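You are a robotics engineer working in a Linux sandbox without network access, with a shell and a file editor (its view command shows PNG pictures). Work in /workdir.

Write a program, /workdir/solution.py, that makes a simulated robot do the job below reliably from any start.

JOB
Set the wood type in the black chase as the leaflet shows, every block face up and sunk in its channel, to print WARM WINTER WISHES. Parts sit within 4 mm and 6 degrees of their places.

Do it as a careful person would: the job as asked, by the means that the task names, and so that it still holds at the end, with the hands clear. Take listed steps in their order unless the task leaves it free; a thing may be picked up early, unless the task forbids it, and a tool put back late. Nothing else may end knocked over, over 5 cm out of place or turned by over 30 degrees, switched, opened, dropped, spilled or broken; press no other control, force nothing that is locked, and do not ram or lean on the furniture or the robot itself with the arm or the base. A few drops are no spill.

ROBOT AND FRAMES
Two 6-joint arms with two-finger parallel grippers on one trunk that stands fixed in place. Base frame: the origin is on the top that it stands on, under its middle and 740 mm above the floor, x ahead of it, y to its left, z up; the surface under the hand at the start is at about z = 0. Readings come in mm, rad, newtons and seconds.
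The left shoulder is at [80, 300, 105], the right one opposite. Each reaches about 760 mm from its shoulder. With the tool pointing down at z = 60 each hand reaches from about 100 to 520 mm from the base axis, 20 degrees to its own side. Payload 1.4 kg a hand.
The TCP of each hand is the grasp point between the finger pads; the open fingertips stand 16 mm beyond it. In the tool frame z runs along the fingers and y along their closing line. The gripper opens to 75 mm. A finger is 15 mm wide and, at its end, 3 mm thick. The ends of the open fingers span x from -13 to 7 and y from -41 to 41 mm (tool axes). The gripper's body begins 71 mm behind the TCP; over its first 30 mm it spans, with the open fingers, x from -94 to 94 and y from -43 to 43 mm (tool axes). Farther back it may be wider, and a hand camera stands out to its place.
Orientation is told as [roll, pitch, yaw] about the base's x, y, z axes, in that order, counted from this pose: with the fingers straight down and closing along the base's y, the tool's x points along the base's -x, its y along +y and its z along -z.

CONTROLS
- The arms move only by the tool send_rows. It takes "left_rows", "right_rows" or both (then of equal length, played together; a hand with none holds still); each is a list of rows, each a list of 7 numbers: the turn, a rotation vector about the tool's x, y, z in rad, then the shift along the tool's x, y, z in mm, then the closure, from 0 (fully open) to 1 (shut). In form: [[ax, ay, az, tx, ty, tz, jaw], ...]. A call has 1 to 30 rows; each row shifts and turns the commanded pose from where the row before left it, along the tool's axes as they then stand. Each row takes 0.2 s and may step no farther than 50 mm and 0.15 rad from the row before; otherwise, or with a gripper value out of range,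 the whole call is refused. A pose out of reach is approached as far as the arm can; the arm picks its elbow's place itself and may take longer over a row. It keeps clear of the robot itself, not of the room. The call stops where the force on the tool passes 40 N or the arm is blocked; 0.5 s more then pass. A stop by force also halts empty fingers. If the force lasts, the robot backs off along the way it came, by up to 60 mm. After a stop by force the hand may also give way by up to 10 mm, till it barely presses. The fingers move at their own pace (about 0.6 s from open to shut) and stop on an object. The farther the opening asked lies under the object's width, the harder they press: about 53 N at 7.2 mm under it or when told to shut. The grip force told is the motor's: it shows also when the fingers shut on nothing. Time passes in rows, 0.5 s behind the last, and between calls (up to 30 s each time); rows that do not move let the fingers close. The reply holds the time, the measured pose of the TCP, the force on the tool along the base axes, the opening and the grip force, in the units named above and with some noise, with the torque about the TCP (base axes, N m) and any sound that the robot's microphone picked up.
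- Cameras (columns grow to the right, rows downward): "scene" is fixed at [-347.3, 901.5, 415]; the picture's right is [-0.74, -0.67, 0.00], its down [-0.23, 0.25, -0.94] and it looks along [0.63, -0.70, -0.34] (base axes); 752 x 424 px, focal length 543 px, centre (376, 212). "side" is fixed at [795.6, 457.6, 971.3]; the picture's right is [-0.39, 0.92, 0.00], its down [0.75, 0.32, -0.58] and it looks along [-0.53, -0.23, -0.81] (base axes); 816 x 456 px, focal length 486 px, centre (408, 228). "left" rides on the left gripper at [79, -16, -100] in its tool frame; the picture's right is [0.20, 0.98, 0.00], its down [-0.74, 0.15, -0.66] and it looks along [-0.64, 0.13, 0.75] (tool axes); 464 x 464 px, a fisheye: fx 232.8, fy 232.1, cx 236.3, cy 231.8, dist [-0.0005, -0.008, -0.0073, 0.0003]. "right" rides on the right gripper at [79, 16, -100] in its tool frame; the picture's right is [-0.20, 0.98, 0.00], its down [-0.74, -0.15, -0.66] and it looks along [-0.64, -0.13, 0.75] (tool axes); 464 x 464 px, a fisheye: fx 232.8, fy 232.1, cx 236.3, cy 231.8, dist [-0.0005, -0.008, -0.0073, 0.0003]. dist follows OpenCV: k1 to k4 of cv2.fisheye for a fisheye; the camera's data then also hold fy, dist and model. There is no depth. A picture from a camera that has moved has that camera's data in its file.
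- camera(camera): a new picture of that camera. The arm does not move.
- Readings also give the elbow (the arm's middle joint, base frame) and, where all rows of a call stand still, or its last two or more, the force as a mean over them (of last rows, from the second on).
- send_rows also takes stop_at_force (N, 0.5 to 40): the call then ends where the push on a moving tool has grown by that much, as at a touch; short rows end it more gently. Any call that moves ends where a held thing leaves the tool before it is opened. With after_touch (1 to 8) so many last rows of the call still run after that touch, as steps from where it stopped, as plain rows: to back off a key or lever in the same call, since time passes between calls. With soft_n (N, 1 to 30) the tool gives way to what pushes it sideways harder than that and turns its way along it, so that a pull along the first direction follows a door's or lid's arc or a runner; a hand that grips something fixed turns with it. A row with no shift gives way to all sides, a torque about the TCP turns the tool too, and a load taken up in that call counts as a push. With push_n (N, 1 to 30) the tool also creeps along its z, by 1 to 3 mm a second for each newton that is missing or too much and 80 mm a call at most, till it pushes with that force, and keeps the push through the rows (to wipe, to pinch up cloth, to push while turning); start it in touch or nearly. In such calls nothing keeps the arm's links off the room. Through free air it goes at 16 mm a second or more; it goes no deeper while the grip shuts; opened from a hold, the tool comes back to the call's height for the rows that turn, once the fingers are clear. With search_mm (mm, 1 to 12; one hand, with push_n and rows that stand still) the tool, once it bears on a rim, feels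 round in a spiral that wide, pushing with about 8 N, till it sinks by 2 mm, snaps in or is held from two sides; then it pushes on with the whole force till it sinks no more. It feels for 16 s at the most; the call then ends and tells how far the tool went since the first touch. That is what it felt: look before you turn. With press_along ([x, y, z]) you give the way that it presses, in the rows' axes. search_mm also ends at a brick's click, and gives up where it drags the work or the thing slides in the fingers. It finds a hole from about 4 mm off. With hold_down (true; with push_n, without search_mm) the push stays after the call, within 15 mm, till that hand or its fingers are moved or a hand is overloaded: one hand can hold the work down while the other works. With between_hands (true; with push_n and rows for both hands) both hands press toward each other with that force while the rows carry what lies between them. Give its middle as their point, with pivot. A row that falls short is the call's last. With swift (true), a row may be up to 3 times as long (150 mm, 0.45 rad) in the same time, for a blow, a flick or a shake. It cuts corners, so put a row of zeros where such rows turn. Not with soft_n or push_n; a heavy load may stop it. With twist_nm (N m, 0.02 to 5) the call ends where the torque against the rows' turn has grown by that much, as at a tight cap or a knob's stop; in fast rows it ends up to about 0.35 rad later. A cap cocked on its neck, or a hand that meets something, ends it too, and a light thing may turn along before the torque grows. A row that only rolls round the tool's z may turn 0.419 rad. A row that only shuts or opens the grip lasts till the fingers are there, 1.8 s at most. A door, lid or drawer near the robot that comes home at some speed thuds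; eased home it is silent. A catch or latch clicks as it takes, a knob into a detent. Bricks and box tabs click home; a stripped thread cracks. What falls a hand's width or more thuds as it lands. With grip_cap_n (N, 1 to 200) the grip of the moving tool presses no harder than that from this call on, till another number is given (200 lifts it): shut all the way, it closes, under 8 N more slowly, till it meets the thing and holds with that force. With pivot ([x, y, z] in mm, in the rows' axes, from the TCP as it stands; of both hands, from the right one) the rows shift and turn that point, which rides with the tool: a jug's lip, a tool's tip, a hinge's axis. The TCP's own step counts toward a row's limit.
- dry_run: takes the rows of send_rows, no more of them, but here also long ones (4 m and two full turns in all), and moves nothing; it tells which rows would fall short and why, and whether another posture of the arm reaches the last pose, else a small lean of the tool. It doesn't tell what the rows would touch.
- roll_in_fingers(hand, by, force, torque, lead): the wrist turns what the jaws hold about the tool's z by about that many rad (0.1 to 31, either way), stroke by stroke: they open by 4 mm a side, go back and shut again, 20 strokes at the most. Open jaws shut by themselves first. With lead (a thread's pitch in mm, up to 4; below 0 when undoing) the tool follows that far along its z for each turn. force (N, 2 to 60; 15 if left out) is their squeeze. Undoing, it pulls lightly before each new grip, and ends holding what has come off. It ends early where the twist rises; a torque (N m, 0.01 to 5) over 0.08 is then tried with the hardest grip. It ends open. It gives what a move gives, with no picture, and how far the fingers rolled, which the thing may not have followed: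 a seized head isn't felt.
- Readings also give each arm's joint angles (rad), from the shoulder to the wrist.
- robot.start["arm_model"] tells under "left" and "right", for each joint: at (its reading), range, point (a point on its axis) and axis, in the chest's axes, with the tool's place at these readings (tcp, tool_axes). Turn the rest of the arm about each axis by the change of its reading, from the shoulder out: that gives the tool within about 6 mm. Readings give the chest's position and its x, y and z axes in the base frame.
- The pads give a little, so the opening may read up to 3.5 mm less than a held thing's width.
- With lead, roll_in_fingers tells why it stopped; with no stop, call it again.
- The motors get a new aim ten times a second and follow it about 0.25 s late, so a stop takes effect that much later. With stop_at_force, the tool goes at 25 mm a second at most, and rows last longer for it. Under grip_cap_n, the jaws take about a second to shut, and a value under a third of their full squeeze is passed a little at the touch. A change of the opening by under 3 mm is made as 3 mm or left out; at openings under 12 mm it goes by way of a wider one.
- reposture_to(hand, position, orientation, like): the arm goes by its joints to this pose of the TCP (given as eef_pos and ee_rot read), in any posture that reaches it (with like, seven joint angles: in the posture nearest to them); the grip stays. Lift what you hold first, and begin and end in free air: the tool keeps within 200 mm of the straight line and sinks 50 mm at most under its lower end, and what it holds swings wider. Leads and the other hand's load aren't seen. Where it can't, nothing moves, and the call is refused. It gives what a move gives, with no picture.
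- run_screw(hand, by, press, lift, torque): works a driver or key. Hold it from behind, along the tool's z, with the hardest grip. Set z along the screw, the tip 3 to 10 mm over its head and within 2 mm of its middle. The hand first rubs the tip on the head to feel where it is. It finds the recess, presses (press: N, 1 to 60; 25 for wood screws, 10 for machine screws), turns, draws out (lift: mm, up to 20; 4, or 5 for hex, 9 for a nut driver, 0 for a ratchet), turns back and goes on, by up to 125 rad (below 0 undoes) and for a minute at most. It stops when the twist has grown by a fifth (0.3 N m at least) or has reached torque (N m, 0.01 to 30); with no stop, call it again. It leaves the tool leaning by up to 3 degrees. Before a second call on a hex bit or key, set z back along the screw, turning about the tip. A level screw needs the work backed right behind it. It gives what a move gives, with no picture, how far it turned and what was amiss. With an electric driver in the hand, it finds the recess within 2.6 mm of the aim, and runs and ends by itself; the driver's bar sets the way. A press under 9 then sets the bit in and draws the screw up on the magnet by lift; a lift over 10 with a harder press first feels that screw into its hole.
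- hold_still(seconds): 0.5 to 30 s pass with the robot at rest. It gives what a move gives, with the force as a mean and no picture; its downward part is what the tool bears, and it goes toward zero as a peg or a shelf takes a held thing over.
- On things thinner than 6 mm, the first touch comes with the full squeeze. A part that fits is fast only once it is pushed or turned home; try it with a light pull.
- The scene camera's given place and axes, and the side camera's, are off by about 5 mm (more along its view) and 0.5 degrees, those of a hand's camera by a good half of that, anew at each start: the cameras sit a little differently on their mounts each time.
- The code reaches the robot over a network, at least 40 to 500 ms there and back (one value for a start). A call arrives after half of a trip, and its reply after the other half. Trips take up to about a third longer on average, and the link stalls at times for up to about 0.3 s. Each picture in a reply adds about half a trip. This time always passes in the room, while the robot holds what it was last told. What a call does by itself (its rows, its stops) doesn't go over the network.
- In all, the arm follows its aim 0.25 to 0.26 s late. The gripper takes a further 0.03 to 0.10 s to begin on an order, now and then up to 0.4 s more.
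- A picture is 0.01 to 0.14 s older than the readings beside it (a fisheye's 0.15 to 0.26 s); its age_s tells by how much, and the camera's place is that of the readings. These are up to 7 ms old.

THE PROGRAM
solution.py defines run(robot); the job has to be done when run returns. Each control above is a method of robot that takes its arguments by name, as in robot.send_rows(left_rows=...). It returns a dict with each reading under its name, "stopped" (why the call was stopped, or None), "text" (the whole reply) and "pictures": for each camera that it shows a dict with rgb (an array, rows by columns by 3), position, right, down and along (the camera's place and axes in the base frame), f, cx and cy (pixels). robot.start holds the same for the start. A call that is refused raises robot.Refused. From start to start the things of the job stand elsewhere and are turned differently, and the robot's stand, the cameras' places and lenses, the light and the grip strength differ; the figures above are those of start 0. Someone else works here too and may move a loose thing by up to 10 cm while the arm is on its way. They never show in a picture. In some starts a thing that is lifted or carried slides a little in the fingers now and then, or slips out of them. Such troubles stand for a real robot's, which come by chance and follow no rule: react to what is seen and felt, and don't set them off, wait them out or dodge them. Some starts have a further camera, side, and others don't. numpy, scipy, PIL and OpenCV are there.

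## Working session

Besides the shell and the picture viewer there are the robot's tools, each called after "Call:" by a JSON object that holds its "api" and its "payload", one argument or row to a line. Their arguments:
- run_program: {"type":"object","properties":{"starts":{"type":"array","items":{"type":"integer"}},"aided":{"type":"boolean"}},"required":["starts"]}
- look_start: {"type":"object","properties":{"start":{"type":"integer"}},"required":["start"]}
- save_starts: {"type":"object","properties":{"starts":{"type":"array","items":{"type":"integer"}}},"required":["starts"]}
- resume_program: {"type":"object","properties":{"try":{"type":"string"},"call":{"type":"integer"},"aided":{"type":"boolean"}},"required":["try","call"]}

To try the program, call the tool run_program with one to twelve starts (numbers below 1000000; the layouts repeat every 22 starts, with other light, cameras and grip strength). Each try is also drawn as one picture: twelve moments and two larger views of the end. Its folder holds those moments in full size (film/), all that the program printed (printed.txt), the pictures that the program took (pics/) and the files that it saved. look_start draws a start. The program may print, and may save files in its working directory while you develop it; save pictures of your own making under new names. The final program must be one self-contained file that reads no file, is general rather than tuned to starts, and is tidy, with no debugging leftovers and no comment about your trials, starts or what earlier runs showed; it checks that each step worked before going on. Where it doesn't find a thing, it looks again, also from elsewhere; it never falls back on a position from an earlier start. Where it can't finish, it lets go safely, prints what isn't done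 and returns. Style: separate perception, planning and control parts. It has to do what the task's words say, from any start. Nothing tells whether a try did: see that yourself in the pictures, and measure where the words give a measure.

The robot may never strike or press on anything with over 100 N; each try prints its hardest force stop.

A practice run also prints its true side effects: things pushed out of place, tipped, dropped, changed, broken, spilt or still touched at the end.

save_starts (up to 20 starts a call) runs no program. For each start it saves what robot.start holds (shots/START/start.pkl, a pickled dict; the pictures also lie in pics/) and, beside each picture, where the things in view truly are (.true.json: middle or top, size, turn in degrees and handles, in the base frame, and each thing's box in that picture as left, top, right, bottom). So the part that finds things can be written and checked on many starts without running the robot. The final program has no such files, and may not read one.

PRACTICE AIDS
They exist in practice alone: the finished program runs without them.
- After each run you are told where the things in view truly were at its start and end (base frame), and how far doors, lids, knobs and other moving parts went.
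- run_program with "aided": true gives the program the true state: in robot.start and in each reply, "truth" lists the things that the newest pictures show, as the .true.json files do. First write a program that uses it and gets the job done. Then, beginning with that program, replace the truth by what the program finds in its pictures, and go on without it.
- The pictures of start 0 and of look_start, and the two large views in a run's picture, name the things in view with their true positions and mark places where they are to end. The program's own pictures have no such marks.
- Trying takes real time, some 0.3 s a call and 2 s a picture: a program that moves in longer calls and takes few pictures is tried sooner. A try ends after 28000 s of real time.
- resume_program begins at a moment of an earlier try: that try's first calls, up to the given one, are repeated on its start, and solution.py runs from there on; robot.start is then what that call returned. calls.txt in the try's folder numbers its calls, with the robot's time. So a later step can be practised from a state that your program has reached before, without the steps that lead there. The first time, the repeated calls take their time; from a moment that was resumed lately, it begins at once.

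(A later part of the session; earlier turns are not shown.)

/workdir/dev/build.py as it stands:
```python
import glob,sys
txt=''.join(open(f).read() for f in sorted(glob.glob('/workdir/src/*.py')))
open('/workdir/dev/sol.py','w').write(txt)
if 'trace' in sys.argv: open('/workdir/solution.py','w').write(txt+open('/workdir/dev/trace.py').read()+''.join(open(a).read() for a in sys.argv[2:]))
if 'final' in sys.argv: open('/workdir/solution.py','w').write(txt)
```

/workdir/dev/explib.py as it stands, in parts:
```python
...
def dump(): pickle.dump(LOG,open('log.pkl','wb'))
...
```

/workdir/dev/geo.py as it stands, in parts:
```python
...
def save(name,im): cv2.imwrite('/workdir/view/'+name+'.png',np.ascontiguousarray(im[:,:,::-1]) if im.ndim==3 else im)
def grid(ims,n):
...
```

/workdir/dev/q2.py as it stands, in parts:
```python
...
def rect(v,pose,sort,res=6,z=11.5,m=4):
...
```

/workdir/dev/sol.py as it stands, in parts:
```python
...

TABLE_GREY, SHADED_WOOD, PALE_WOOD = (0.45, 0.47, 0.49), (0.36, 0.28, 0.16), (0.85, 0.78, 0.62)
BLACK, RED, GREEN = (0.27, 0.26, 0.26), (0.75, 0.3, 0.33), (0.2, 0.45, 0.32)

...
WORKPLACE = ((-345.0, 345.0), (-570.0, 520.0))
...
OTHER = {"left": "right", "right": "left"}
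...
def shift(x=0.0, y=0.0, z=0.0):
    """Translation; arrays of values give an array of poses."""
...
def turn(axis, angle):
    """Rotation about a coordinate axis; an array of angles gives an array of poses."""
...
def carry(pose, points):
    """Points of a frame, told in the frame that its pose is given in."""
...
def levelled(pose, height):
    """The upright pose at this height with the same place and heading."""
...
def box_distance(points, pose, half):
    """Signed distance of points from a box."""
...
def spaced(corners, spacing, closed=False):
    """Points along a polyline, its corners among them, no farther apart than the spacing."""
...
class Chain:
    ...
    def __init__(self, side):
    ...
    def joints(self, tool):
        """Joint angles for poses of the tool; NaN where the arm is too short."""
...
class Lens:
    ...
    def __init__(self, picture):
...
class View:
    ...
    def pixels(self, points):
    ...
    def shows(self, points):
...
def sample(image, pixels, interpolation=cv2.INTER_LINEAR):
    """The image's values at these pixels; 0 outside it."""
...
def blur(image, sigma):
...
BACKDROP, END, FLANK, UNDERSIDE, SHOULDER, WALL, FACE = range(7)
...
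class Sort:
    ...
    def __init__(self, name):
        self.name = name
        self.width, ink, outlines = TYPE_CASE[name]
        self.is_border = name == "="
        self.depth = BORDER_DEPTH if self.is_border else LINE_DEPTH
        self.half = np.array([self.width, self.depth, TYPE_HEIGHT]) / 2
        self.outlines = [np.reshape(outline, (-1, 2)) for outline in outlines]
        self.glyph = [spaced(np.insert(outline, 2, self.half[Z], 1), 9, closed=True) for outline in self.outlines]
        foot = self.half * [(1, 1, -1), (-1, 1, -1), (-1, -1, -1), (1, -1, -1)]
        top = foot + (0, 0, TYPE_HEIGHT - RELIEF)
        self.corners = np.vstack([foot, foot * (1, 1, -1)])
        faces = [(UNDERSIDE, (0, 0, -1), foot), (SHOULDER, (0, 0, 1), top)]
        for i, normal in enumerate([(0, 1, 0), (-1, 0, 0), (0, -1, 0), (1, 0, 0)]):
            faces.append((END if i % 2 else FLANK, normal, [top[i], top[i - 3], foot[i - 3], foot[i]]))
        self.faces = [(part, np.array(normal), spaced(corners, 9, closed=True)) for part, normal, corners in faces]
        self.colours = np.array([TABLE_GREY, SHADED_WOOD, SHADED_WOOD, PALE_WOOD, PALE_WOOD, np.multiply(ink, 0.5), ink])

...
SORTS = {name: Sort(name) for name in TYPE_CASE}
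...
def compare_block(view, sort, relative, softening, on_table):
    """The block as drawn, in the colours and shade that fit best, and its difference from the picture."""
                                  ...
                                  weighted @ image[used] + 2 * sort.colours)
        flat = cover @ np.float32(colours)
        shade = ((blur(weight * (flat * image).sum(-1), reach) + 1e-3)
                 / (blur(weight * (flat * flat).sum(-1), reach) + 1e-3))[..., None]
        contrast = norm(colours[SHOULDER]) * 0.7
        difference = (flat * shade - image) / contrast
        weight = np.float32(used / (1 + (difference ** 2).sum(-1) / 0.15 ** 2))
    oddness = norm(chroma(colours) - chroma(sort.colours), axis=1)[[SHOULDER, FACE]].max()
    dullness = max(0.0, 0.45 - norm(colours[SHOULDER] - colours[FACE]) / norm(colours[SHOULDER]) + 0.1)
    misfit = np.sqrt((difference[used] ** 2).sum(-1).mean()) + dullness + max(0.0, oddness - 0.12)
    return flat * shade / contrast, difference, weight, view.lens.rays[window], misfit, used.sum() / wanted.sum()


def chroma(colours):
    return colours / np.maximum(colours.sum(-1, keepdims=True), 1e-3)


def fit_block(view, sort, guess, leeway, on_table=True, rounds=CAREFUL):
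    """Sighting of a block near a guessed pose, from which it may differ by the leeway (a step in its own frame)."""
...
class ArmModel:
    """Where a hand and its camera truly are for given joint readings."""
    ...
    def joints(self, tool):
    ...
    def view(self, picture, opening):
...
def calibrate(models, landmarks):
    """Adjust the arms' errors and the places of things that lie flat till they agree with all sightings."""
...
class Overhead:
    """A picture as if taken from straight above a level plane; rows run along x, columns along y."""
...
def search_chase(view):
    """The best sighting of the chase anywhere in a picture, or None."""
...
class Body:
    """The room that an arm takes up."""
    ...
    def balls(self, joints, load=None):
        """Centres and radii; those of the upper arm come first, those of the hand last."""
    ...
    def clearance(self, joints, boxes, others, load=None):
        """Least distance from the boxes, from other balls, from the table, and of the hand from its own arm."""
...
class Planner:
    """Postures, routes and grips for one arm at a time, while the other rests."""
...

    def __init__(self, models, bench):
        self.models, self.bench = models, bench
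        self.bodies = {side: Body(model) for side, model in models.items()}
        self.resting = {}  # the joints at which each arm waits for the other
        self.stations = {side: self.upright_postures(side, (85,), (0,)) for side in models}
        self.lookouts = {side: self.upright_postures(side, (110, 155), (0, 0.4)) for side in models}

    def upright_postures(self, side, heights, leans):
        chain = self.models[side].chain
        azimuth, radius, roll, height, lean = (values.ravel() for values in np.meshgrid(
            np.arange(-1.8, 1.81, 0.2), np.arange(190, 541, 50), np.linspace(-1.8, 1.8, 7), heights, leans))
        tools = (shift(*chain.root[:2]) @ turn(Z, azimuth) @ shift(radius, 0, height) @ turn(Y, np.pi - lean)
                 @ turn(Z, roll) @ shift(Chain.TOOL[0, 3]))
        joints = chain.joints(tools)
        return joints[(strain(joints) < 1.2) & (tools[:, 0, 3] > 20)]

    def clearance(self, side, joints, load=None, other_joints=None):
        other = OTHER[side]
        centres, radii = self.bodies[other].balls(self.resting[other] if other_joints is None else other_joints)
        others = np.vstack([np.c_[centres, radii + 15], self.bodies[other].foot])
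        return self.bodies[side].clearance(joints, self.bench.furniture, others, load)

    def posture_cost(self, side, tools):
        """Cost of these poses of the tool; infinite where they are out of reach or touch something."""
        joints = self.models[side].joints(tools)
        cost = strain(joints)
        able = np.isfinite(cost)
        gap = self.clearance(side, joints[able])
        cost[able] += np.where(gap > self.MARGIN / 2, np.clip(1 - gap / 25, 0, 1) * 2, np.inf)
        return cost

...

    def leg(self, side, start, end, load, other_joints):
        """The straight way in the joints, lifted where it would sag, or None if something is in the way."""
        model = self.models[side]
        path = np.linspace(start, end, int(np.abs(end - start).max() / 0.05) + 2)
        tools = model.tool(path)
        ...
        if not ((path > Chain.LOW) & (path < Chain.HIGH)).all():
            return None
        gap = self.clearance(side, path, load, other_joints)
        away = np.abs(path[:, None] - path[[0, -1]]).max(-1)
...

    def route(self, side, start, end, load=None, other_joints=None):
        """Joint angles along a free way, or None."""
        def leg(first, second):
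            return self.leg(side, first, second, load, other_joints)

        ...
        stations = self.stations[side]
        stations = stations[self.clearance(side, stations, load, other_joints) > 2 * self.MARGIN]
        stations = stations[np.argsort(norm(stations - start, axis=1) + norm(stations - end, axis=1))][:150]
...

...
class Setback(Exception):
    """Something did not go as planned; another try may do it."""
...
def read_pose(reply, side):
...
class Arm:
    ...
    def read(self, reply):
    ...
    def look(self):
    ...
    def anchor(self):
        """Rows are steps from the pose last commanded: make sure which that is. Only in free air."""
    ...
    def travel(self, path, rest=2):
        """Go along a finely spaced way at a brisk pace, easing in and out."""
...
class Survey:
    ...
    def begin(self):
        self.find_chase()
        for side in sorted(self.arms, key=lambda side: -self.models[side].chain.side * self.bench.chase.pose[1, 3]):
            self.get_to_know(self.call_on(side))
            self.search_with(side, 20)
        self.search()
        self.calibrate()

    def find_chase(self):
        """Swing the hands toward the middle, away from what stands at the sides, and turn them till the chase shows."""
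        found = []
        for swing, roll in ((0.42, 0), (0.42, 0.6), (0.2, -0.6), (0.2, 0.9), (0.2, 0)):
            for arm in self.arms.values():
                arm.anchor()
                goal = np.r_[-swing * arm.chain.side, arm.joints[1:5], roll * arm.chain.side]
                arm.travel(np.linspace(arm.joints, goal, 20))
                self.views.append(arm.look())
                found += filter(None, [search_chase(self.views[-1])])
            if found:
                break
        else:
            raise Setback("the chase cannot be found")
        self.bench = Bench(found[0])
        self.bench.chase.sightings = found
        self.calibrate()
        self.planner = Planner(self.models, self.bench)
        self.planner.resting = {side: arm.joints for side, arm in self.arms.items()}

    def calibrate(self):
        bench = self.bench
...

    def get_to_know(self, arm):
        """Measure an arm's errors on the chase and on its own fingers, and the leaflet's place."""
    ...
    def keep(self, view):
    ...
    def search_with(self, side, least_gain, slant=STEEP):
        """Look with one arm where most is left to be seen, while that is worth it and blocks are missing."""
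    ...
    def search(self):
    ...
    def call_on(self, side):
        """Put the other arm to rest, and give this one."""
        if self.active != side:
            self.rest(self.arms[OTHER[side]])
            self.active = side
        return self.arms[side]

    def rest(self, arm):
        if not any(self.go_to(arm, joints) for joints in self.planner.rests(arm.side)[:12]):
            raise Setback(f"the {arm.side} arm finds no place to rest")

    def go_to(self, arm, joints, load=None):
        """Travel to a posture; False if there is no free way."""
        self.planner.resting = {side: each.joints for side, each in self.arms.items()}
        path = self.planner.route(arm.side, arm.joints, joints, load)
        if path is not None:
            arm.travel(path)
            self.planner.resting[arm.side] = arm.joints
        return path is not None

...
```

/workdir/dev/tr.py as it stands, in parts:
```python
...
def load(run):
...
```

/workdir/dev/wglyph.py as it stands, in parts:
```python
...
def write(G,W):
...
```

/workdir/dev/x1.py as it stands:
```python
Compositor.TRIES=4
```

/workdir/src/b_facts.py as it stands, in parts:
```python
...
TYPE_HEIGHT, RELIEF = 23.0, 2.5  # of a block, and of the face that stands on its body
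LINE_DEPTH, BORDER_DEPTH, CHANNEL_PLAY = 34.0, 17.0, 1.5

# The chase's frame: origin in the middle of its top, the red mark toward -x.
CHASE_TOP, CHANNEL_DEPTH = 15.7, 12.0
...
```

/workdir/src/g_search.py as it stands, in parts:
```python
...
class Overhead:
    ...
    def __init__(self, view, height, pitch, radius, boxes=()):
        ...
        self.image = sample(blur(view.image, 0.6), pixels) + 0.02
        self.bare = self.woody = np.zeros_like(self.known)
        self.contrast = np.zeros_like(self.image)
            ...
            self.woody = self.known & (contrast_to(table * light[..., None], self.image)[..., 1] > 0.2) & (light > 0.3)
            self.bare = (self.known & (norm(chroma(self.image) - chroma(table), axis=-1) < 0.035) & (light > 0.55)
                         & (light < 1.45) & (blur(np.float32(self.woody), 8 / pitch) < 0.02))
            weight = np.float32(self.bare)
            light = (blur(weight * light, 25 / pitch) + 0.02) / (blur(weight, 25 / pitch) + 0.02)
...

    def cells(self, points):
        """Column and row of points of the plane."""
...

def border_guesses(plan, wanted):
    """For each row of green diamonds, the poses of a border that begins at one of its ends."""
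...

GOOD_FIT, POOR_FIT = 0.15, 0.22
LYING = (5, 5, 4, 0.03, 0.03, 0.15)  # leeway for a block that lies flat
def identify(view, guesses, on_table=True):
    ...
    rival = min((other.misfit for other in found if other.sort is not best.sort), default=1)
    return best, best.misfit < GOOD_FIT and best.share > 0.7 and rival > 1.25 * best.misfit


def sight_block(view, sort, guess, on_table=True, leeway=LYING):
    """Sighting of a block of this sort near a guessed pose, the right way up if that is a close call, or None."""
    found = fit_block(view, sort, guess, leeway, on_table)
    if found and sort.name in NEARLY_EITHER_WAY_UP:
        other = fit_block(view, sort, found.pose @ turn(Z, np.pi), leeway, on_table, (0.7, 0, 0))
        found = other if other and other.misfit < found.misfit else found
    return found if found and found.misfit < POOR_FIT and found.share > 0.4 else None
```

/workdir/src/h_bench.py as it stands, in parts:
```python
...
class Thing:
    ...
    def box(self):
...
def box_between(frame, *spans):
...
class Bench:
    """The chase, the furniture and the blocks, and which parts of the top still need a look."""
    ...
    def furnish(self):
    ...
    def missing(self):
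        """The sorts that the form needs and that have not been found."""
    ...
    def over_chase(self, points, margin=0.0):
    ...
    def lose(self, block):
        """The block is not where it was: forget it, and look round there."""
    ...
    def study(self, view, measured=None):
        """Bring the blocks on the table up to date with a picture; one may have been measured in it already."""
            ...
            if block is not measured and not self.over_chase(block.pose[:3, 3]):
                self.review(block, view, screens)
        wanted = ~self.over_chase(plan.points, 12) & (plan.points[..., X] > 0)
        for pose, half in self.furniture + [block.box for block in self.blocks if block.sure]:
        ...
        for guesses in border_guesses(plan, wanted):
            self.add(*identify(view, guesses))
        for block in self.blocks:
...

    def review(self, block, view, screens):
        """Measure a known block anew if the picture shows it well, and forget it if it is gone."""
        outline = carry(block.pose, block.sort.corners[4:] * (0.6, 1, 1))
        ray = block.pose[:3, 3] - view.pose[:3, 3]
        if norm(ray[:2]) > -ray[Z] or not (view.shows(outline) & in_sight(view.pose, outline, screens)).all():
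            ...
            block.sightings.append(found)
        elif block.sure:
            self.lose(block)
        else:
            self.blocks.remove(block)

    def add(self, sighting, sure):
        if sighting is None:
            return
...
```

View /workdir/view/a.png

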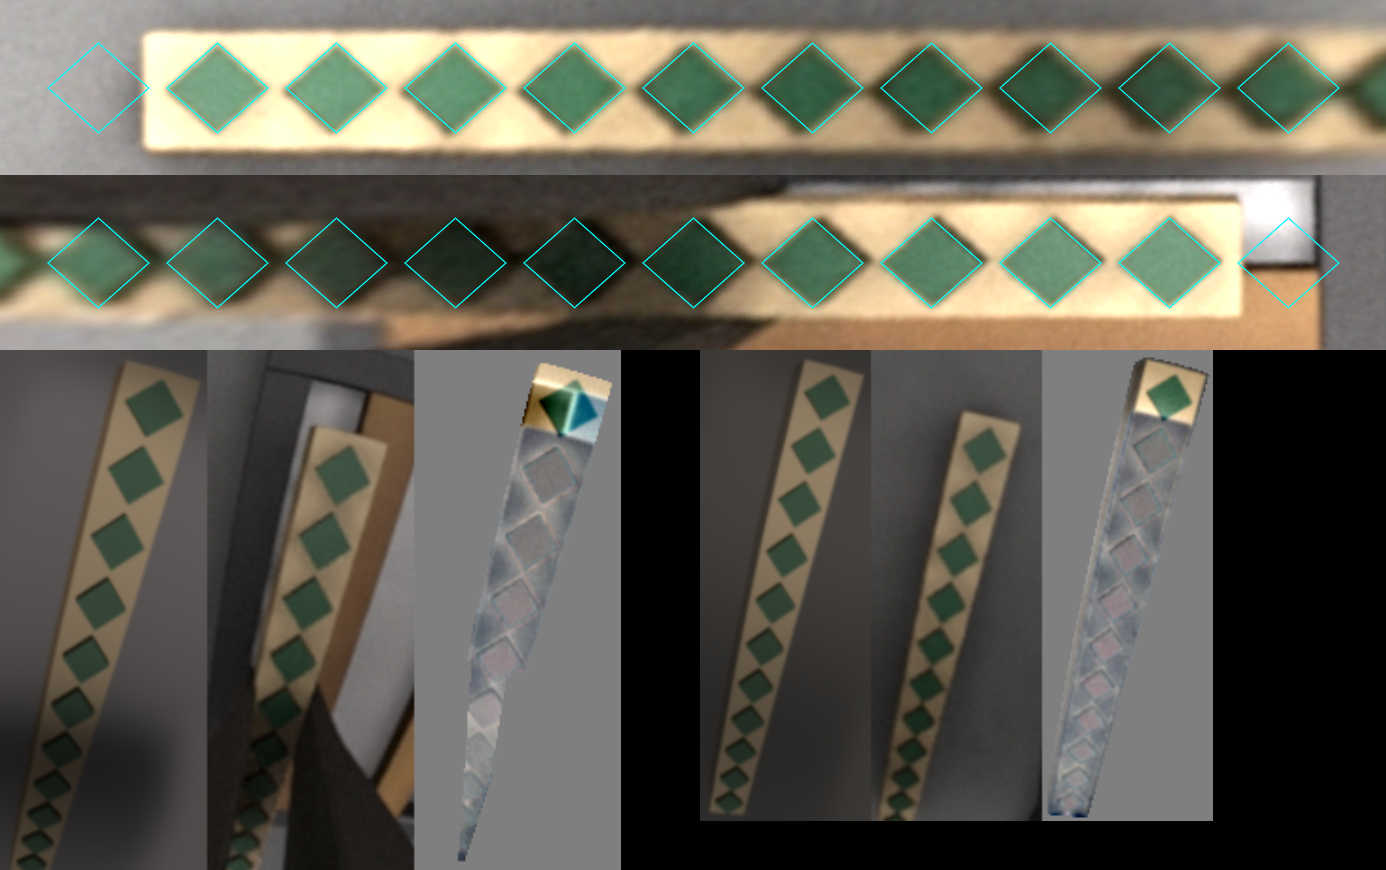

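```bash
cd /workdir; python3 - <<'E'
p='src/g_search.py'; s=open(p).read()
old=s[s.index("def border_guesses("):s.index("GOOD_FIT, POOR_FIT")]
new='''def greenness(colours):
    """1 for the diamonds' green, 0 for wood, ink and table."""
    return np.clip((chroma(colours) @ (-1, 1, 0) - 0.04) / 0.05, 0, 1)


def border_guesses(plan, wanted):
    """For each row of green diamonds, the pose of a border."""
    green = (greenness(plan.image) > 0.5) & wanted & plan.known & (blur(np.float32(plan.woody), 2) > 0.03)
    count, labels = cv2.connectedComponents(cv2.dilate(np.uint8(green), np.ones((6, 6))))
    groups = []
    for label in range(1, count):
        points = plan.points[(labels == label) & green][:, :2]
        if len(points) > 30:
            middle = points.mean(0)
            along = np.linalg.svd(points - middle, full_matrices=False)[2][0]
            phase = np.angle(np.exp(2j * np.pi * ((points - middle) @ along) / DIAMOND_PITCH).sum())
            pose = (shift(*middle + along * phase / (2 * np.pi) * DIAMOND_PITCH, TYPE_HEIGHT / 2)
                    @ turn(Z, np.arctan2(along[1], along[0])))
            groups.append([(SORTS["="], count_diamonds(plan.view, pose)[0])])
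    return groups


def count_diamonds(view, pose):
    """A border's pose moved by whole diamonds to where its row ends, and whether an end shows."""
    places, shifts = np.arange(-12, 13), np.array(sorted(range(-6, 7), key=abs))
    points = carry(pose, [(place * DIAMOND_PITCH, 0, TYPE_HEIGHT / 2) for place in places])
    steep = (points - view.pose[:3, 3]) @ -pose[:3, Z] > 0.45 * norm(points - view.pose[:3, 3], axis=1)
    present = (greenness(sample(blur(view.image, 1), view.pixels(points))) - 0.5) * view.shows(points) * steep
    score = np.where(np.abs(places - shifts[:, None]) <= 5, 1, -1) @ present - 0.03 * np.abs(shifts)
    return pose @ shift(shifts[score.argmax()] * DIAMOND_PITCH), np.diff(np.sort(score)[-2:])[0] > 0.6


'''
s=s.replace(old,new)
s=s.replace('''    return best, best.misfit < GOOD_FIT and best.share > 0.7 and rival > 1.25 * best.misfit
''','''    enough = count_diamonds(view, best.pose)[1] if best.sort.is_border else best.share > 0.7
    return best, best.misfit < GOOD_FIT and enough and rival > 1.25 * best.misfit
''')
s=s.replace('''    found = fit_block(view, sort, guess, leeway, on_table)
    if found and sort.name in NEARLY''','''    found = fit_block(view, sort, guess, leeway, on_table)
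    if found and sort.is_border:
        found = fit_block(view, sort, count_diamonds(view, found.pose)[0], leeway, on_table, (0.7, 0, 0))
    if found and sort.name in NEARLY''').replace("found.share > 0.4 else None","found.share > 0.3 else None")
s=s.replace('''    def cells(self, points):''','''    def on_table(self, pose, half):
        """Whether the table's grey lies round a box."""
        ring = carry(pose, spaced((half + 16) * [(1, 1, 0), (-1, 1, 0), (-1, -1, 0), (1, -1, 0)], 6, closed=True))
        grey, known = (sample(np.float32(mask), self.cells(ring)).sum() for mask in (self.grey, self.known))
        return grey > 0.55 * known

    def cells(self, points):''')
s=s.replace("self.bare = self.woody = np","self.grey = self.bare = self.woody = np")
s=s.replace('''            self.bare = (self.known & (norm(chroma(self.image) - chroma(table), axis=-1) < 0.035) & (light > 0.55)
                         & (light < 1.45) & (blur(np.float32(self.woody), 8 / pitch) < 0.02))
''','''            self.grey = (self.known & (norm(chroma(self.image) - chroma(table), axis=-1) < 0.035) & (light > 0.5)
                         & (light < 1.45))
            self.bare = self.grey & (blur(np.float32(self.woody), 8 / pitch) < 0.02)
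''')
open(p,'w').write(s)
p='src/b_facts.py'; s=open(p).read()
s=s.replace("34.0, 17.0, 1.5\n","34.0, 17.0, 1.5\nDIAMOND_PITCH = 17.0\n")
open(p,'w').write(s)
p='src/h_bench.py'; s=open(p).read()
s=s.replace("wanted = ~self.over_chase(plan.points, 12) & (plan.points[..., X] > 0)","workplace = box_distance(plan.points, *box_between(self.chase.pose, *WORKPLACE, (-50, 50))) < 0\n        wanted = workplace & ~self.over_chase(plan.points, 12) & (plan.points[..., X] > 0)")
s=s.replace("self.add(*identify","self.add(plan, *identify").replace("def add(self, sighting, sure):\n        if sighting is None:","def add(self, plan, sighting, sure):\n        if sighting is None or not plan.on_table(sighting.pose, sighting.sort.half):")
open(p,'w').write(s)
E
cd dev; python3 build.py; cat > q3.py <<'E'
from tr import *
import sys,sol
D,M,V=load('009')
class S: pose=shift(340.8,210.9,15.7)@turn(Z,-.031)
b=Bench(S); b.leaflet=levelled(b.chase.pose,0)@shift(182,15); b.furnish()
all_=[]; t=time.time()
f=sol.sight_block
def g(*a,**k):
    r=f(*a,**k)
    if r: all_.append(r)
    return r
sol.sight_block=g
for c,v in V.items():
    if 9<=c<=87:
        b.study(v); print(c,''.join(k.sort.name+('' if k.sure else '?') for k in b.blocks),'-',''.join(s.name*n for s,n in b.missing().items()),end=' | ') if c%3==0 or c<30 else 0
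print(time.time()-t)
for k in b.blocks: print(k.sort.name,k.sure,k.pose[:2,3].round(),np.round([x.misfit for x in k.sightings],2),end=' | ')
pickle.dump([(s.view,s.sort.name,s.relative,True) for s in all_ if s.share>.9 and any(k.sure and k.sort is s.sort and norm((k.pose-s.pose)[:2,3])<6 for k in b.blocks)],open('sight009.pkl','wb'))
E
python3 q3.py
```

```text
9 = - =**WWWARRMIINTEESSH | 11 = - =**WWWARRMIINTEESSH | 14 =WR*?M - =**WWARIINTEESSH | 16 =WR*?M*? - =**WWARIINTEESSH | 18 =WR*?M*ITWAES - =*WRINESH | 20 =WR*?M*ITWAESN - =*WRIESH | 22 =WRM*ITWAESN=*S?RWH - IES | 24 =WRM*ITWAESN=*RWHE?IS - E | 26 =WRM*ITWAESN=*RWHIS - E | 28 WRMITWAESN=*RWHIS=?*? - =*E | 30 WRMITWAESN*RWHIS=?*?=? - ==*E | 36 WRMITWAESN*RWHIS=?=?* - ==E | 45 WRMITWAESN*RWHIS=?*= - =E | 57 WRMITWAESN*RWHIS=?*=E - = | 63 WRMITWAESN*RWHIS*=E= -  | 69 WRMITWAESN*RWHIS*=E= -  | 75 WRMITWAESNRWHIS*=E=* -  | 84 WRMITWAESNRWHIS*=E* - = | 87 WRMITWAESNRWHIS*=E* - = | 26.763023138046265
W True [269. 475.] [0.07 0.07 0.08 0.06 0.08] | R True [331. 439.] [0.06 0.09 0.07 0.06 0.16 0.06] | M True [202. 379.] [0.07 0.1 ] | I True [ 513. -219.] [0.05 0.06 0.06] | T True [287. -49.] [0.06 0.07 0.06 0.11 0.09 0.06 0.07] | W True [ 286. -271.] [0.08 0.07 0.08 0.08] | A True [222. -73.] [0.08 0.07 0.09 0.06 0.06 0.09] | E True [372. -75.] [0.09 0.07 0.13 0.14 0.07 0.06] | S True [ 345. -156.] [0.1  0.07 0.11 0.09 0.07] | N True [103. -69.] [0.07 0.07 0.06 0.07 0.06] | R True [430. 634.] [0.06 0.05 0.06 0.06] | W True [370. 507.] [0.09 0.06 0.07] | H True [452. 571.] [0.1  0.08 0.05] | I True [192. 473.] [0.09 0.14 0.06 0.08 0.05 0.07] | S True [251. 615.] [0.13 0.08 0.07 0.08 0.17] | * True [461.  62.] [0.13 0.12] | = True [296.  31.] [0.12 0.07 0.07 0.12 0.11] | E True [137. 531.] [0.06 0.07 0.08 0.15] | * True [269.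 351.] [0.13] | 
```

```bash
cd /workdir; python3 - <<'E'
p='src/h_bench.py'; s=open(p).read()
s=s.replace("self.review(block, view, screens)","self.review(block, plan, screens)").replace("def review(self, block, view, screens):","def review(self, block, plan, screens):")
s=s.replace("        outline = carry(block.pose, block.sort.corners[4:] * (0.6, 1, 1))\n","        view, outline = plan.view, carry(block.pose, block.sort.corners[4:] * (0.6, 1, 1))\n")
s=s.replace('''        elif block.sure:
            self.lose(block)
        else:
            self.blocks.remove(block)
''','''        elif not block.sure:
            self.blocks.remove(block)
        elif sample(np.float32(plan.bare), plan.cells(outline)).sum() > 1.5:
            self.lose(block)
''')
open(p,'w').write(s)
E
cd dev; python3 build.py; cat wglyph.py; cat > q4.py <<'E'
from q2 import *
import sys
S=sum((pickle.load(open(f,'rb')) for f in glob.glob('sight0*.pkl')),[])
ims=[]
for n,sort in SORTS.items():
    if n=='=': continue
    c=[(norm(r[:3,3])*(1+2*norm(inv(r)[:2,3])/inv(r)[2,3]),v,r) for v,m,r,_ in S if m==n]; c.sort(key=lambda x:x[0])
    im=rect(c[0][1],c[0][1].pose@c[0][2],sort,7,m=2); o=np.zeros((270,340,3),np.uint8); o[:im.shape[0],:im.shape[1]]=im; ims.append(o)
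geo.save('a',geo.grid(ims,4))
E
python3 q4.py
```

```text
import pickle,textwrap,numpy as np,sys,os
def write(G,W):
    t='# The type as seen from above: width, ink, and the outlines of the face as x, y, x, y, ...\nTYPE_CASE = {\n'
    dx,dy,pitch=G['=']
    t+=f'    "=": ({W["="]:g}, GREEN, [np.add(((-{dx:.2f}, 0), (0, {dy:.2f}), ({dx:.2f}, 0), (0, -{dy:.2f})), ({pitch:.2f} * k, 0)) for k in range(-5, 6)]),\n'
    for k in '*AEHIMNRSTW':
        body='['+', '.join('('+', '.join(f'{round(float(v),2 if k=="H" else 1)+0:g}' for v in np.ravel(c))+')' for c in G[k])+']),'
        t+=textwrap.fill(f'"{k}": ({round(W[k],1):g}, {"RED" if k=="*" else "BLACK"}, '+body,118,initial_indent='    ',subsequent_indent='          ')+'\n'
    open('/workdir/src/b_glyphs.py','w').write(t+'}\n')
if __name__=='__main__':
    import glyphs0; G=dict(glyphs0.G); G['=']=(7.2,6.4,17.); write(G,glyphs0.WID)
```

View /workdir/view/a.png

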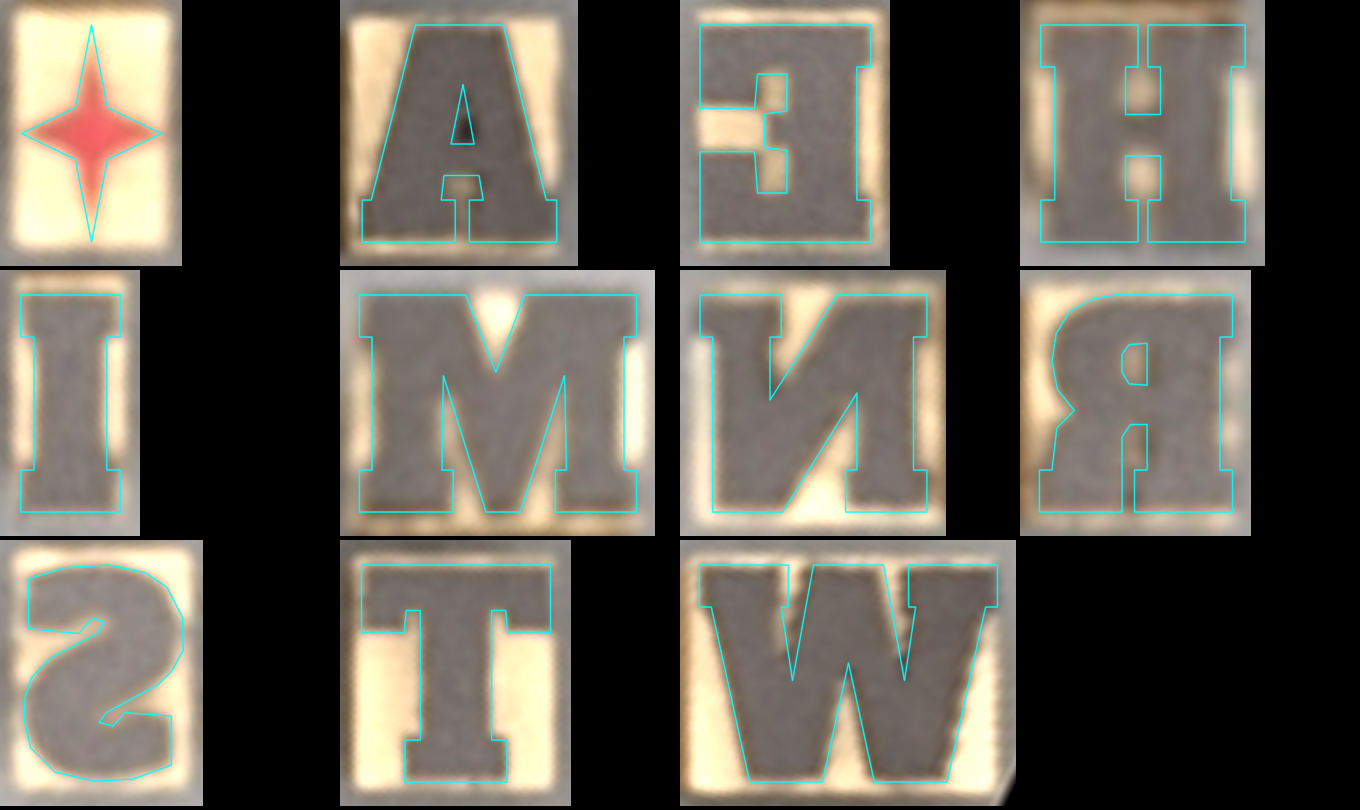

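```bash
cd /workdir; python3 - <<'E'
p='src/d_fit.py'; s=open(p).read()
s=s.replace("    dullness = max(0.0, 0.45 - norm(colours[SHOULDER] - colours[FACE]) / norm(colours[SHOULDER]) + 0.1)\n","    dullness = max(0.0, 0.75 * ink_contrast(sort.colours) - ink_contrast(colours))\n")
s=s.replace("def chroma(colours):","def ink_contrast(colours):\n    return norm(colours[SHOULDER] - colours[FACE]) / norm(colours[SHOULDER])\n\n\ndef chroma(colours):")
open(p,'w').write(s)
E
cd dev; python3 build.py; cat > q5.py <<'E'
from tr import *
import sol
S=sum((pickle.load(open(f,'rb')) for f in glob.glob('sight0*.pkl')),[])
log=[]; f=sol.ink_contrast
def g(c): log.append(c); return f(c)
sol.ink_contrast=g
for n,sort in SORTS.items():
    R=[]
    for v,m,r,_ in S:
        if m==n:
            c=compare_block(v,sort,r,0,True); k=log[-1]; R.append(np.r_[c[4],f(k),(k[[BACKDROP,SHOULDER,WALL,FACE]]/k[SHOULDER].sum()*2.25).ravel()])
    print(n,len(R),np.median(R,0),np.min(R,0)[1].round(2))
E
python3 q5.py
```

```text
= 8 [0.08 0.5  0.4  0.38 0.38 0.86 0.77 0.62 0.35 0.29 0.2  0.35 0.45 0.35] 0.44
* 7 [0.06 0.45 0.41 0.39 0.38 0.87 0.77 0.61 0.45 0.36 0.26 0.68 0.3  0.28] 0.4
A 6 [0.07 0.63 0.4  0.39 0.38 0.87 0.77 0.62 0.29 0.23 0.18 0.31 0.28 0.26] 0.54
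E 10 [0.07 0.55 0.46 0.45 0.45 0.86 0.76 0.62 0.37 0.3  0.21 0.37 0.34 0.32] 0.48
H 3 [0.07 0.68 0.43 0.42 0.41 0.85 0.77 0.63 0.36 0.29 0.21 0.26 0.24 0.22] 0.52
I 9 [0.06 0.66 0.41 0.4  0.39 0.85 0.77 0.63 0.38 0.3  0.21 0.28 0.25 0.23] 0.48
M 1 [0.07 0.53 0.5  0.48 0.48 0.86 0.77 0.63 0.36 0.29 0.21 0.39 0.36 0.34] 0.53
N 3 [0.07 0.61 0.45 0.44 0.42 0.86 0.77 0.62 0.38 0.31 0.22 0.32 0.29 0.27] 0.56
R 10 [0.06 0.66 0.4  0.39 0.39 0.85 0.77 0.63 0.41 0.35 0.27 0.28 0.25 0.23] 0.47
S 10 [0.07 0.57 0.43 0.42 0.41 0.86 0.76 0.63 0.34 0.26 0.18 0.35 0.32 0.3 ] 0.45
T 7 [0.07 0.59 0.39 0.38 0.38 0.87 0.77 0.62 0.37 0.3  0.24 0.33 0.31 0.29] 0.51
W 11 [0.07 0.62 0.4  0.4  0.4  0.86 0.77 0.62 0.38 0.31 0.23 0.31 0.28 0.26] 0.57
```

```bash
cd /workdir; python3 - <<'E'
p='src/d_fit.py'; s=open(p).read()
s=s.replace("0.75 * ink_contrast","0.7 * ink_contrast").replace("np.multiply(ink, 0.5), ink])","SHADED_WOOD, ink])")
open(p,'w').write(s)
p='src/b_facts.py'; s=open(p).read()
s=s.replace("(0.45, 0.47, 0.49), (0.36, 0.28, 0.16), (0.85, 0.78, 0.62)","(0.45, 0.46, 0.47), (0.36, 0.28, 0.17), (0.86, 0.77, 0.62)").replace("(0.27, 0.26, 0.26), (0.75, 0.3, 0.33), (0.2, 0.45, 0.32)","(0.29, 0.27, 0.26), (0.7, 0.3, 0.3), (0.28, 0.45, 0.33)")
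open(p,'w').write(s)
p='src/k_job.py'; s=open(p).read()
old=s[s.index("    def find_chase(self):"):s.index("    def calibrate(self):")]
new='''    def find_chase(self):
        """Swing a hand toward the middle, away from what stands at the sides, and turn it till the chase shows."""
        for arm in self.arms.values():
            arm.anchor()
        for arm in sorted(self.arms.values(), key=lambda arm: abs(arm.joints[0])):
            start = arm.joints
            for swing, roll in ((0.45, 0), (0.8, 0), (0.7, 0.7), (0.6, -0.7), (0.1, 0)):
                goal = np.r_[-swing * arm.chain.side, start[1:5], roll * arm.chain.side]
                arm.travel(np.linspace(arm.joints, goal, 20))
                found = search_chase(self.keep(arm.look()))
                if found:
                    self.bench = Bench(found)
                    self.calibrate()
                    self.planner = Planner(self.models, self.bench)
                    return arm.side
        raise Setback("the chase cannot be found")

'''
s=s.replace(old,new)
old=s[s.index("        self.find_chase()\n"):s.index("        self.search()\n        self.calibrate()")]
new='''        self.active = self.find_chase()
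        for side in (self.active, OTHER[self.active]):
            self.get_to_know(self.call_on(side))
            self.search_with(side, 60)
'''
s=s.replace(old,new)
s=s.replace("        self.planner.resting = {side: each.joints for side, each in self.arms.items()}\n","").replace("            self.planner.resting[arm.side] = arm.joints\n","")
s=s.replace("Planner(self.models, self.bench)","Planner(self.arms, self.bench)")
s=s.replace("            self.rest(self.arms[OTHER[side]])\n","            self.rest(self.arms[self.active])\n")
open(p,'w').write(s)
p='src/i_plan.py'; s=open(p).read()
old=s[s.index("    def __init__(self, models, bench):"):s.index("    def upright_postures")]
new='''    def __init__(self, arms, bench):
        self.arms, self.bench = arms, bench
        self.models = {side: arm.model for side, arm in arms.items()}
        self.bodies = {side: Body(model) for side, model in self.models.items()}
        self.stations = {side: self.upright_postures(side, (85,), (0,)) for side in arms}
        self.lookouts = {side: self.upright_postures(side, (110, 155), (0, 0.4)) for side in arms}

'''
s=s.replace(old,new)
old=s[s.index("    def clearance(self, side, joints, load=None, other_joints=None):"):s.index("    def posture_cost(")]
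new='''    def clearance(self, side, joints, load=None, other_rests=True):
        """Least distance from anything; the other arm is taken to be at its rest, or else where it is."""
        other = OTHER[side]
        centres, radii = self.bodies[other].balls(self.resting[other] if other_rests else self.arms[other].joints)
        others = np.vstack([np.c_[centres, radii + 15], self.bodies[other].foot])
        return self.bodies[side].clearance(joints, self.bench.furniture, others, load)

'''
s=s.replace(old,new)
s=s.replace("def leg(self, side, start, end, load, other_joints):","def leg(self, side, start, end, load):").replace("self.clearance(side, path, load, other_joints)","self.clearance(side, path, load, False)")
s=s.replace("def route(self, side, start, end, load=None, other_joints=None):","def route(self, side, start, end, load=None):").replace("first, second, load, other_joints)","first, second, load)").replace("stations, load, other_joints)","stations, load, False)")
s=s.replace("for side in arms}\n\n    def upright","for side in arms}\n        self.resting = {side: arm.joints for side, arm in arms.items()}  # where each arm waits for the other\n\n    def upright")
open(p,'w').write(s)
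p='src/k_job.py'; s=open(p).read()
s=s.replace('''            raise Setback(f"the {arm.side} arm finds no place to rest")
''','''            raise Setback(f"the {arm.side} arm finds no place to rest")
        self.planner.resting[arm.side] = arm.joints
''')
s=s.replace('''        self.active = self.find_chase()
        for side in (self.active, OTHER[self.active]):
''','''        first = self.find_chase()
        self.active = OTHER[first]
        for side in (first, OTHER[first]):
''')
open(p,'w').write(s)
E
cd dev; python3 build.py trace x1.py; python3 - <<'E'
import geo
from sol import *
R=[]
for s in range(20):
    st=geo.start(s)
    for h in OTHER:
        m=ArmModel(h,st['pictures'][h],read_pose(st,h)); v=m.view(st['pictures'][h],75); p=Overhead(v,22,3,200)
        t=np.median(p.image[p.bare],0) if p.bare.any() else np.ones(3)*np.nan; R.append(np.r_[chroma(t),t.mean(),p.bare.sum()/p.known.sum()])
print(np.nanmin(R,0).round(3),np.nanmax(R,0).round(3),np.isnan(R).sum())
E
```

```text
[0.309 0.33  0.315 0.43  0.373] [0.347 0.342 0.353 0.744 0.817] 0
```

Call:
{"api": "run_program", "payload": {
  "starts": [7,12,3,1]
}}

```text
start 7: the program ran to its end; ended at 272 s after 126 calls; force stops 0; side effects: none; picture: runs/010_start7/film.png
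truly, at the start (base frame, mm): diamond border block middle [499.0, 513.0, 12.0], turned -3.0 degrees; diamond border block middle [296.0, 41.0, 12.0], turned -5.0 degrees; star block middle [255.0, 362.0, 12.0], turned 87.0 degrees; letter w block middle [295.0, -260.0, 12.0], turned -38.0 degrees; letter a block middle [225.0, -67.0, 12.0], turned 162.0 degrees; letter r block middle [411.0, 644.0, 12.0], turned 67.0 degrees; letter m block middle [193.0, 382.0, 12.0], turned 91.0 degrees; star block middle [460.0, 72.0, 12.0], turned 124.0 degrees; letter w block middle [256.0, 481.0, 12.0], turned -176.0 degrees; letter i block middle [519.0, -201.0, 12.0], turned -61.0 degrees; letter n block middle [104.0, -62.0, 12.0], turned -88.0 degrees; letter t block middle [290.0, -40.0, 12.0], turned 119.0 degrees; letter e block middle [122.0, 532.0, 12.0], turned 179.0 degrees; letter r block middle [318.0, 446.0, 12.0], turned 94.0 degrees; letter w block middle [358.0, 514.0, 12.0], turned 114.0 degrees; letter i block middle [180.0, 476.0, 12.0], turned 65.0 degrees
truly, at the end (base frame, mm): diamond border block middle [233.0, 219.0, 15.0], turned -90.0 degrees; diamond border block middle [437.0, 220.0, 15.0], turned 90.0 degrees; star block middle [390.0, 143.0, 25.0], turned -85.0 degrees; letter w block middle [295.0, -260.0, 12.0], turned -38.0 degrees; letter a block middle [225.0, -67.0, 12.0], turned 162.0 degrees; letter r block middle [411.0, 644.0, 12.0], turned 67.0 degrees; letter m block middle [193.0, 382.0, 12.0], turned 91.0 degrees; star block middle [430.0, 57.0, 11.0], turned -14.0 degrees; letter w block middle [256.0, 481.0, 12.0], turned -176.0 degrees; letter i block middle [519.0, -201.0, 12.0], turned -61.0 degrees; letter n block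 middle [104.0, -62.0, 12.0], turned -88.0 degrees; letter t block middle [290.0, -40.0, 12.0], turned 119.0 degrees; letter e block middle [122.0, 532.0, 12.0], turned 179.0 degrees; letter r block middle [318.0, 446.0, 12.0], turned 94.0 degrees; letter w block middle [358.0, 514.0, 12.0], turned 114.0 degrees; letter i block middle [180.0, 476.0, 12.0], turned 65.0 degrees
* of *WARM*: the block in the fingers cannot be made out
* of *WARM*: the block in the fingers cannot be made out
Not done: the * of *WARM* could not be set

start 12: the program ran to its end; ended at 455 s after 187 calls; force stops 0; side effects: none; picture: runs/010_start12/film.png
truly, at the start (base frame, mm): diamond border block middle [438.0, 278.0, 12.0], turned -90.0 degrees; diamond border block middle [523.0, -298.0, 12.0], turned 139.0 degrees; star block middle [444.0, -405.0, 12.0], turned -120.0 degrees; letter w block middle [297.0, -332.0, 12.0], turned 1.0 degrees; letter a block middle [229.0, -202.0, 12.0], turned -134.0 degrees; letter r block middle [609.0, 291.0, 12.0], turned 86.0 degrees; letter m block middle [169.0, 40.0, 12.0], turned -86.0 degrees; star block middle [100.0, -68.0, 12.0], turned 110.0 degrees; letter w block middle [372.0, 424.0, 12.0], turned 36.0 degrees; letter i block middle [356.0, -176.0, 12.0], turned 134.0 degrees; letter n block middle [105.0, 9.0, 12.0], turned 76.0 degrees; letter t block middle [167.0, -88.0, 12.0], turned -97.0 degrees; letter e block middle [320.0, 171.0, 12.0], turned 79.0 degrees; letter r block middle [155.0, 225.0, 12.0], turned 133.0 degrees; letter w block middle [217.0, 334.0, 12.0], turned 98.0 degrees; letter i block middle [220.0, 178.0, 12.0], turned 24.0 degrees
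truly, at the end (base frame, mm): diamond border block middle [437.0, 19.0, 15.0], turned 90.0 degrees; diamond border block middle [233.0, 21.0, 15.0], turned -90.0 degrees; star block middle [390.0, -61.0, 15.0], turned 91.0 degrees; letter w block middle [297.0, -332.0, 12.0], turned 1.0 degrees; letter a block middle [229.0, -202.0, 12.0], turned -134.0 degrees; letter r block middle [609.0, 291.0, 12.0], turned 86.0 degrees; letter m block middle [169.0, 40.0, 12.0], turned -86.0 degrees; star block middle [134.0, -145.0, 12.0], turned -166.0 degrees; letter w block middle [372.0, 424.0, 12.0], turned 36.0 degrees; letter i block middle [356.0, -176.0, 12.0], turned 134.0 degrees; letter n block middle [105.0, 9.0, 12.0], turned 76.0 degrees; letter t block middle [167.0, -88.0, 12.0], turned -97.0 degrees; letter e block middle [320.0, 171.0, 12.0], turned 79.0 degrees; letter r block middle [155.0, 225.0, 12.0], turned 133.0 degrees; letter w block middle [217.0, 334.0, 12.0], turned 98.0 degrees; letter i block middle [220.0, 178.0, 12.0], turned 24.0 degrees
* of *WARM*: the block does not sit right
* of *WARM*: the block that was set cannot be made out
* of *WARM*: the block in the fingers cannot be made out
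Not done: the * of *WARM* could not be set

start 3: the program ran to its end; ended at 23 s after 14 calls; force stops 0; side effects: none; picture: runs/010_start3/film.png
truly, at the start (base frame, mm): diamond border block middle [408.0, 126.0, 12.0], turned -4.0 degrees; diamond border block middle [520.0, -508.0, 12.0], turned 105.0 degrees; star block middle [67.0, -443.0, 12.0], turned 20.0 degrees; letter w block middle [272.0, -385.0, 12.0], turned 116.0 degrees; letter a block middle [164.0, -376.0, 12.0], turned 120.0 degrees; letter r block middle [157.0, -120.0, 12.0], turned -126.0 degrees; letter m block middle [219.0, 67.0, 12.0], turned 127.0 degrees; star block middle [332.0, -517.0, 12.0], turned -122.0 degrees; letter w block middle [186.0, 145.0, 12.0], turned 5.0 degrees; letter i block middle [351.0, -361.0, 12.0], turned 115.0 degrees; letter n block middle [143.0, -267.0, 12.0], turned 163.0 degrees; letter t block middle [303.0, -450.0, 12.0], turned -125.0 degrees; letter e block middle [195.0, 219.0, 12.0], turned -81.0 degrees; letter r block middle [223.0, -15.0, 12.0], turned -70.0 degrees; letter w block middle [461.0, 29.0, 12.0], turned -175.0 degrees; letter i block middle [85.0, -70.0, 12.0], turned 170.0 degrees
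truly, at the end (base frame, mm): diamond border block middle [408.0, 126.0, 12.0], turned -4.0 degrees; diamond border block middle [520.0, -508.0, 12.0], turned 105.0 degrees; star block middle [67.0, -443.0, 12.0], turned 20.0 degrees; letter w block middle [272.0, -385.0, 12.0], turned 116.0 degrees; letter a block middle [164.0, -376.0, 12.0], turned 120.0 degrees; letter r block middle [157.0, -120.0, 12.0], turned -126.0 degrees; letter m block middle [219.0, 67.0, 12.0], turned 127.0 degrees; star block middle [332.0, -517.0, 12.0], turned -122.0 degrees; letter w block middle [186.0, 145.0, 12.0], turned 5.0 degrees; letter i block middle [351.0, -361.0, 12.0], turned 115.0 degrees; letter n block middle [143.0, -267.0, 12.0], turned 163.0 degrees; letter t block middle [303.0, -450.0, 12.0], turned -125.0 degrees; letter e block middle [195.0, 219.0, 12.0], turned -81.0 degrees; letter r block middle [223.0, -15.0, 12.0], turned -70.0 degrees; letter w block middle [461.0, 29.0, 12.0], turned -175.0 degrees; letter i block middle [85.0, -70.0, 12.0], turned 170.0 degrees
Not done: the left arm finds no place to rest

start 1: the program ran to its end; ended at 327 s after 143 calls; force stops 0; side effects: none; picture: runs/010_start1/film.png
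truly, at the start (base frame, mm): diamond border block middle [543.0, 380.0, 12.0], turned 179.0 degrees; diamond border block middle [399.0, -280.0, 12.0], turned -57.0 degrees; star block middle [298.0, -277.0, 12.0], turned 35.0 degrees; letter w block middle [355.0, -65.0, 12.0], turned 114.0 degrees; letter a block middle [233.0, -182.0, 12.0], turned 38.0 degrees; letter r block middle [284.0, 448.0, 12.0], turned 153.0 degrees; letter m block middle [203.0, 404.0, 12.0], turned 4.0 degrees; star block middle [451.0, -107.0, 12.0], turned -67.0 degrees; letter w block middle [347.0, 360.0, 12.0], turned -98.0 degrees; letter i block middle [108.0, -167.0, 12.0], turned -178.0 degrees; letter n block middle [34.0, -109.0, 12.0], turned -107.0 degrees; letter t block middle [447.0, -32.0, 12.0], turned -148.0 degrees; letter e block middle [429.0, 333.0, 12.0], turned -61.0 degrees; letter r block middle [319.0, 506.0, 12.0], turned 116.0 degrees; letter w block middle [477.0, 474.0, 12.0], turned -73.0 degrees; letter i block middle [398.0, 489.0, 12.0], turned 57.0 degrees
truly, at the end (base frame, mm): diamond border block middle [232.0, 120.0, 15.0], turned 90.0 degrees; diamond border block middle [437.0, 121.0, 15.0], turned 90.0 degrees; star block middle [392.0, 41.0, 21.0], turned 90.0 degrees; letter w block middle [355.0, -65.0, 12.0], turned 114.0 degrees; letter a block middle [233.0, -182.0, 12.0], turned 38.0 degrees; letter r block middle [284.0, 448.0, 12.0], turned 153.0 degrees; letter m block middle [203.0, 404.0, 12.0], turned 4.0 degrees; star block middle [366.0, 42.0, 34.0], turned -90.0 degrees; letter w block middle [347.0, 360.0, 12.0], turned -98.0 degrees; letter i block middle [108.0, -167.0, 12.0], turned -178.0 degrees; letter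 n block middle [34.0, -109.0, 12.0], turned -107.0 degrees; letter t block middle [447.0, -32.0, 12.0], turned -148.0 degrees; letter e block middle [424.0, 330.0, 12.0], turned -69.0 degrees; letter r block middle [319.0, 506.0, 12.0], turned 116.0 degrees; letter w block middle [477.0, 474.0, 12.0], turned -73.0 degrees; letter i block middle [398.0, 489.0, 12.0], turned 57.0 degrees
near border: the block that was set cannot be made out
* of *WARM*: the block in the fingers cannot be made out
* of *WARM*: the block in the fingers cannot be made out
Not done: the * of *WARM* could not be set
```

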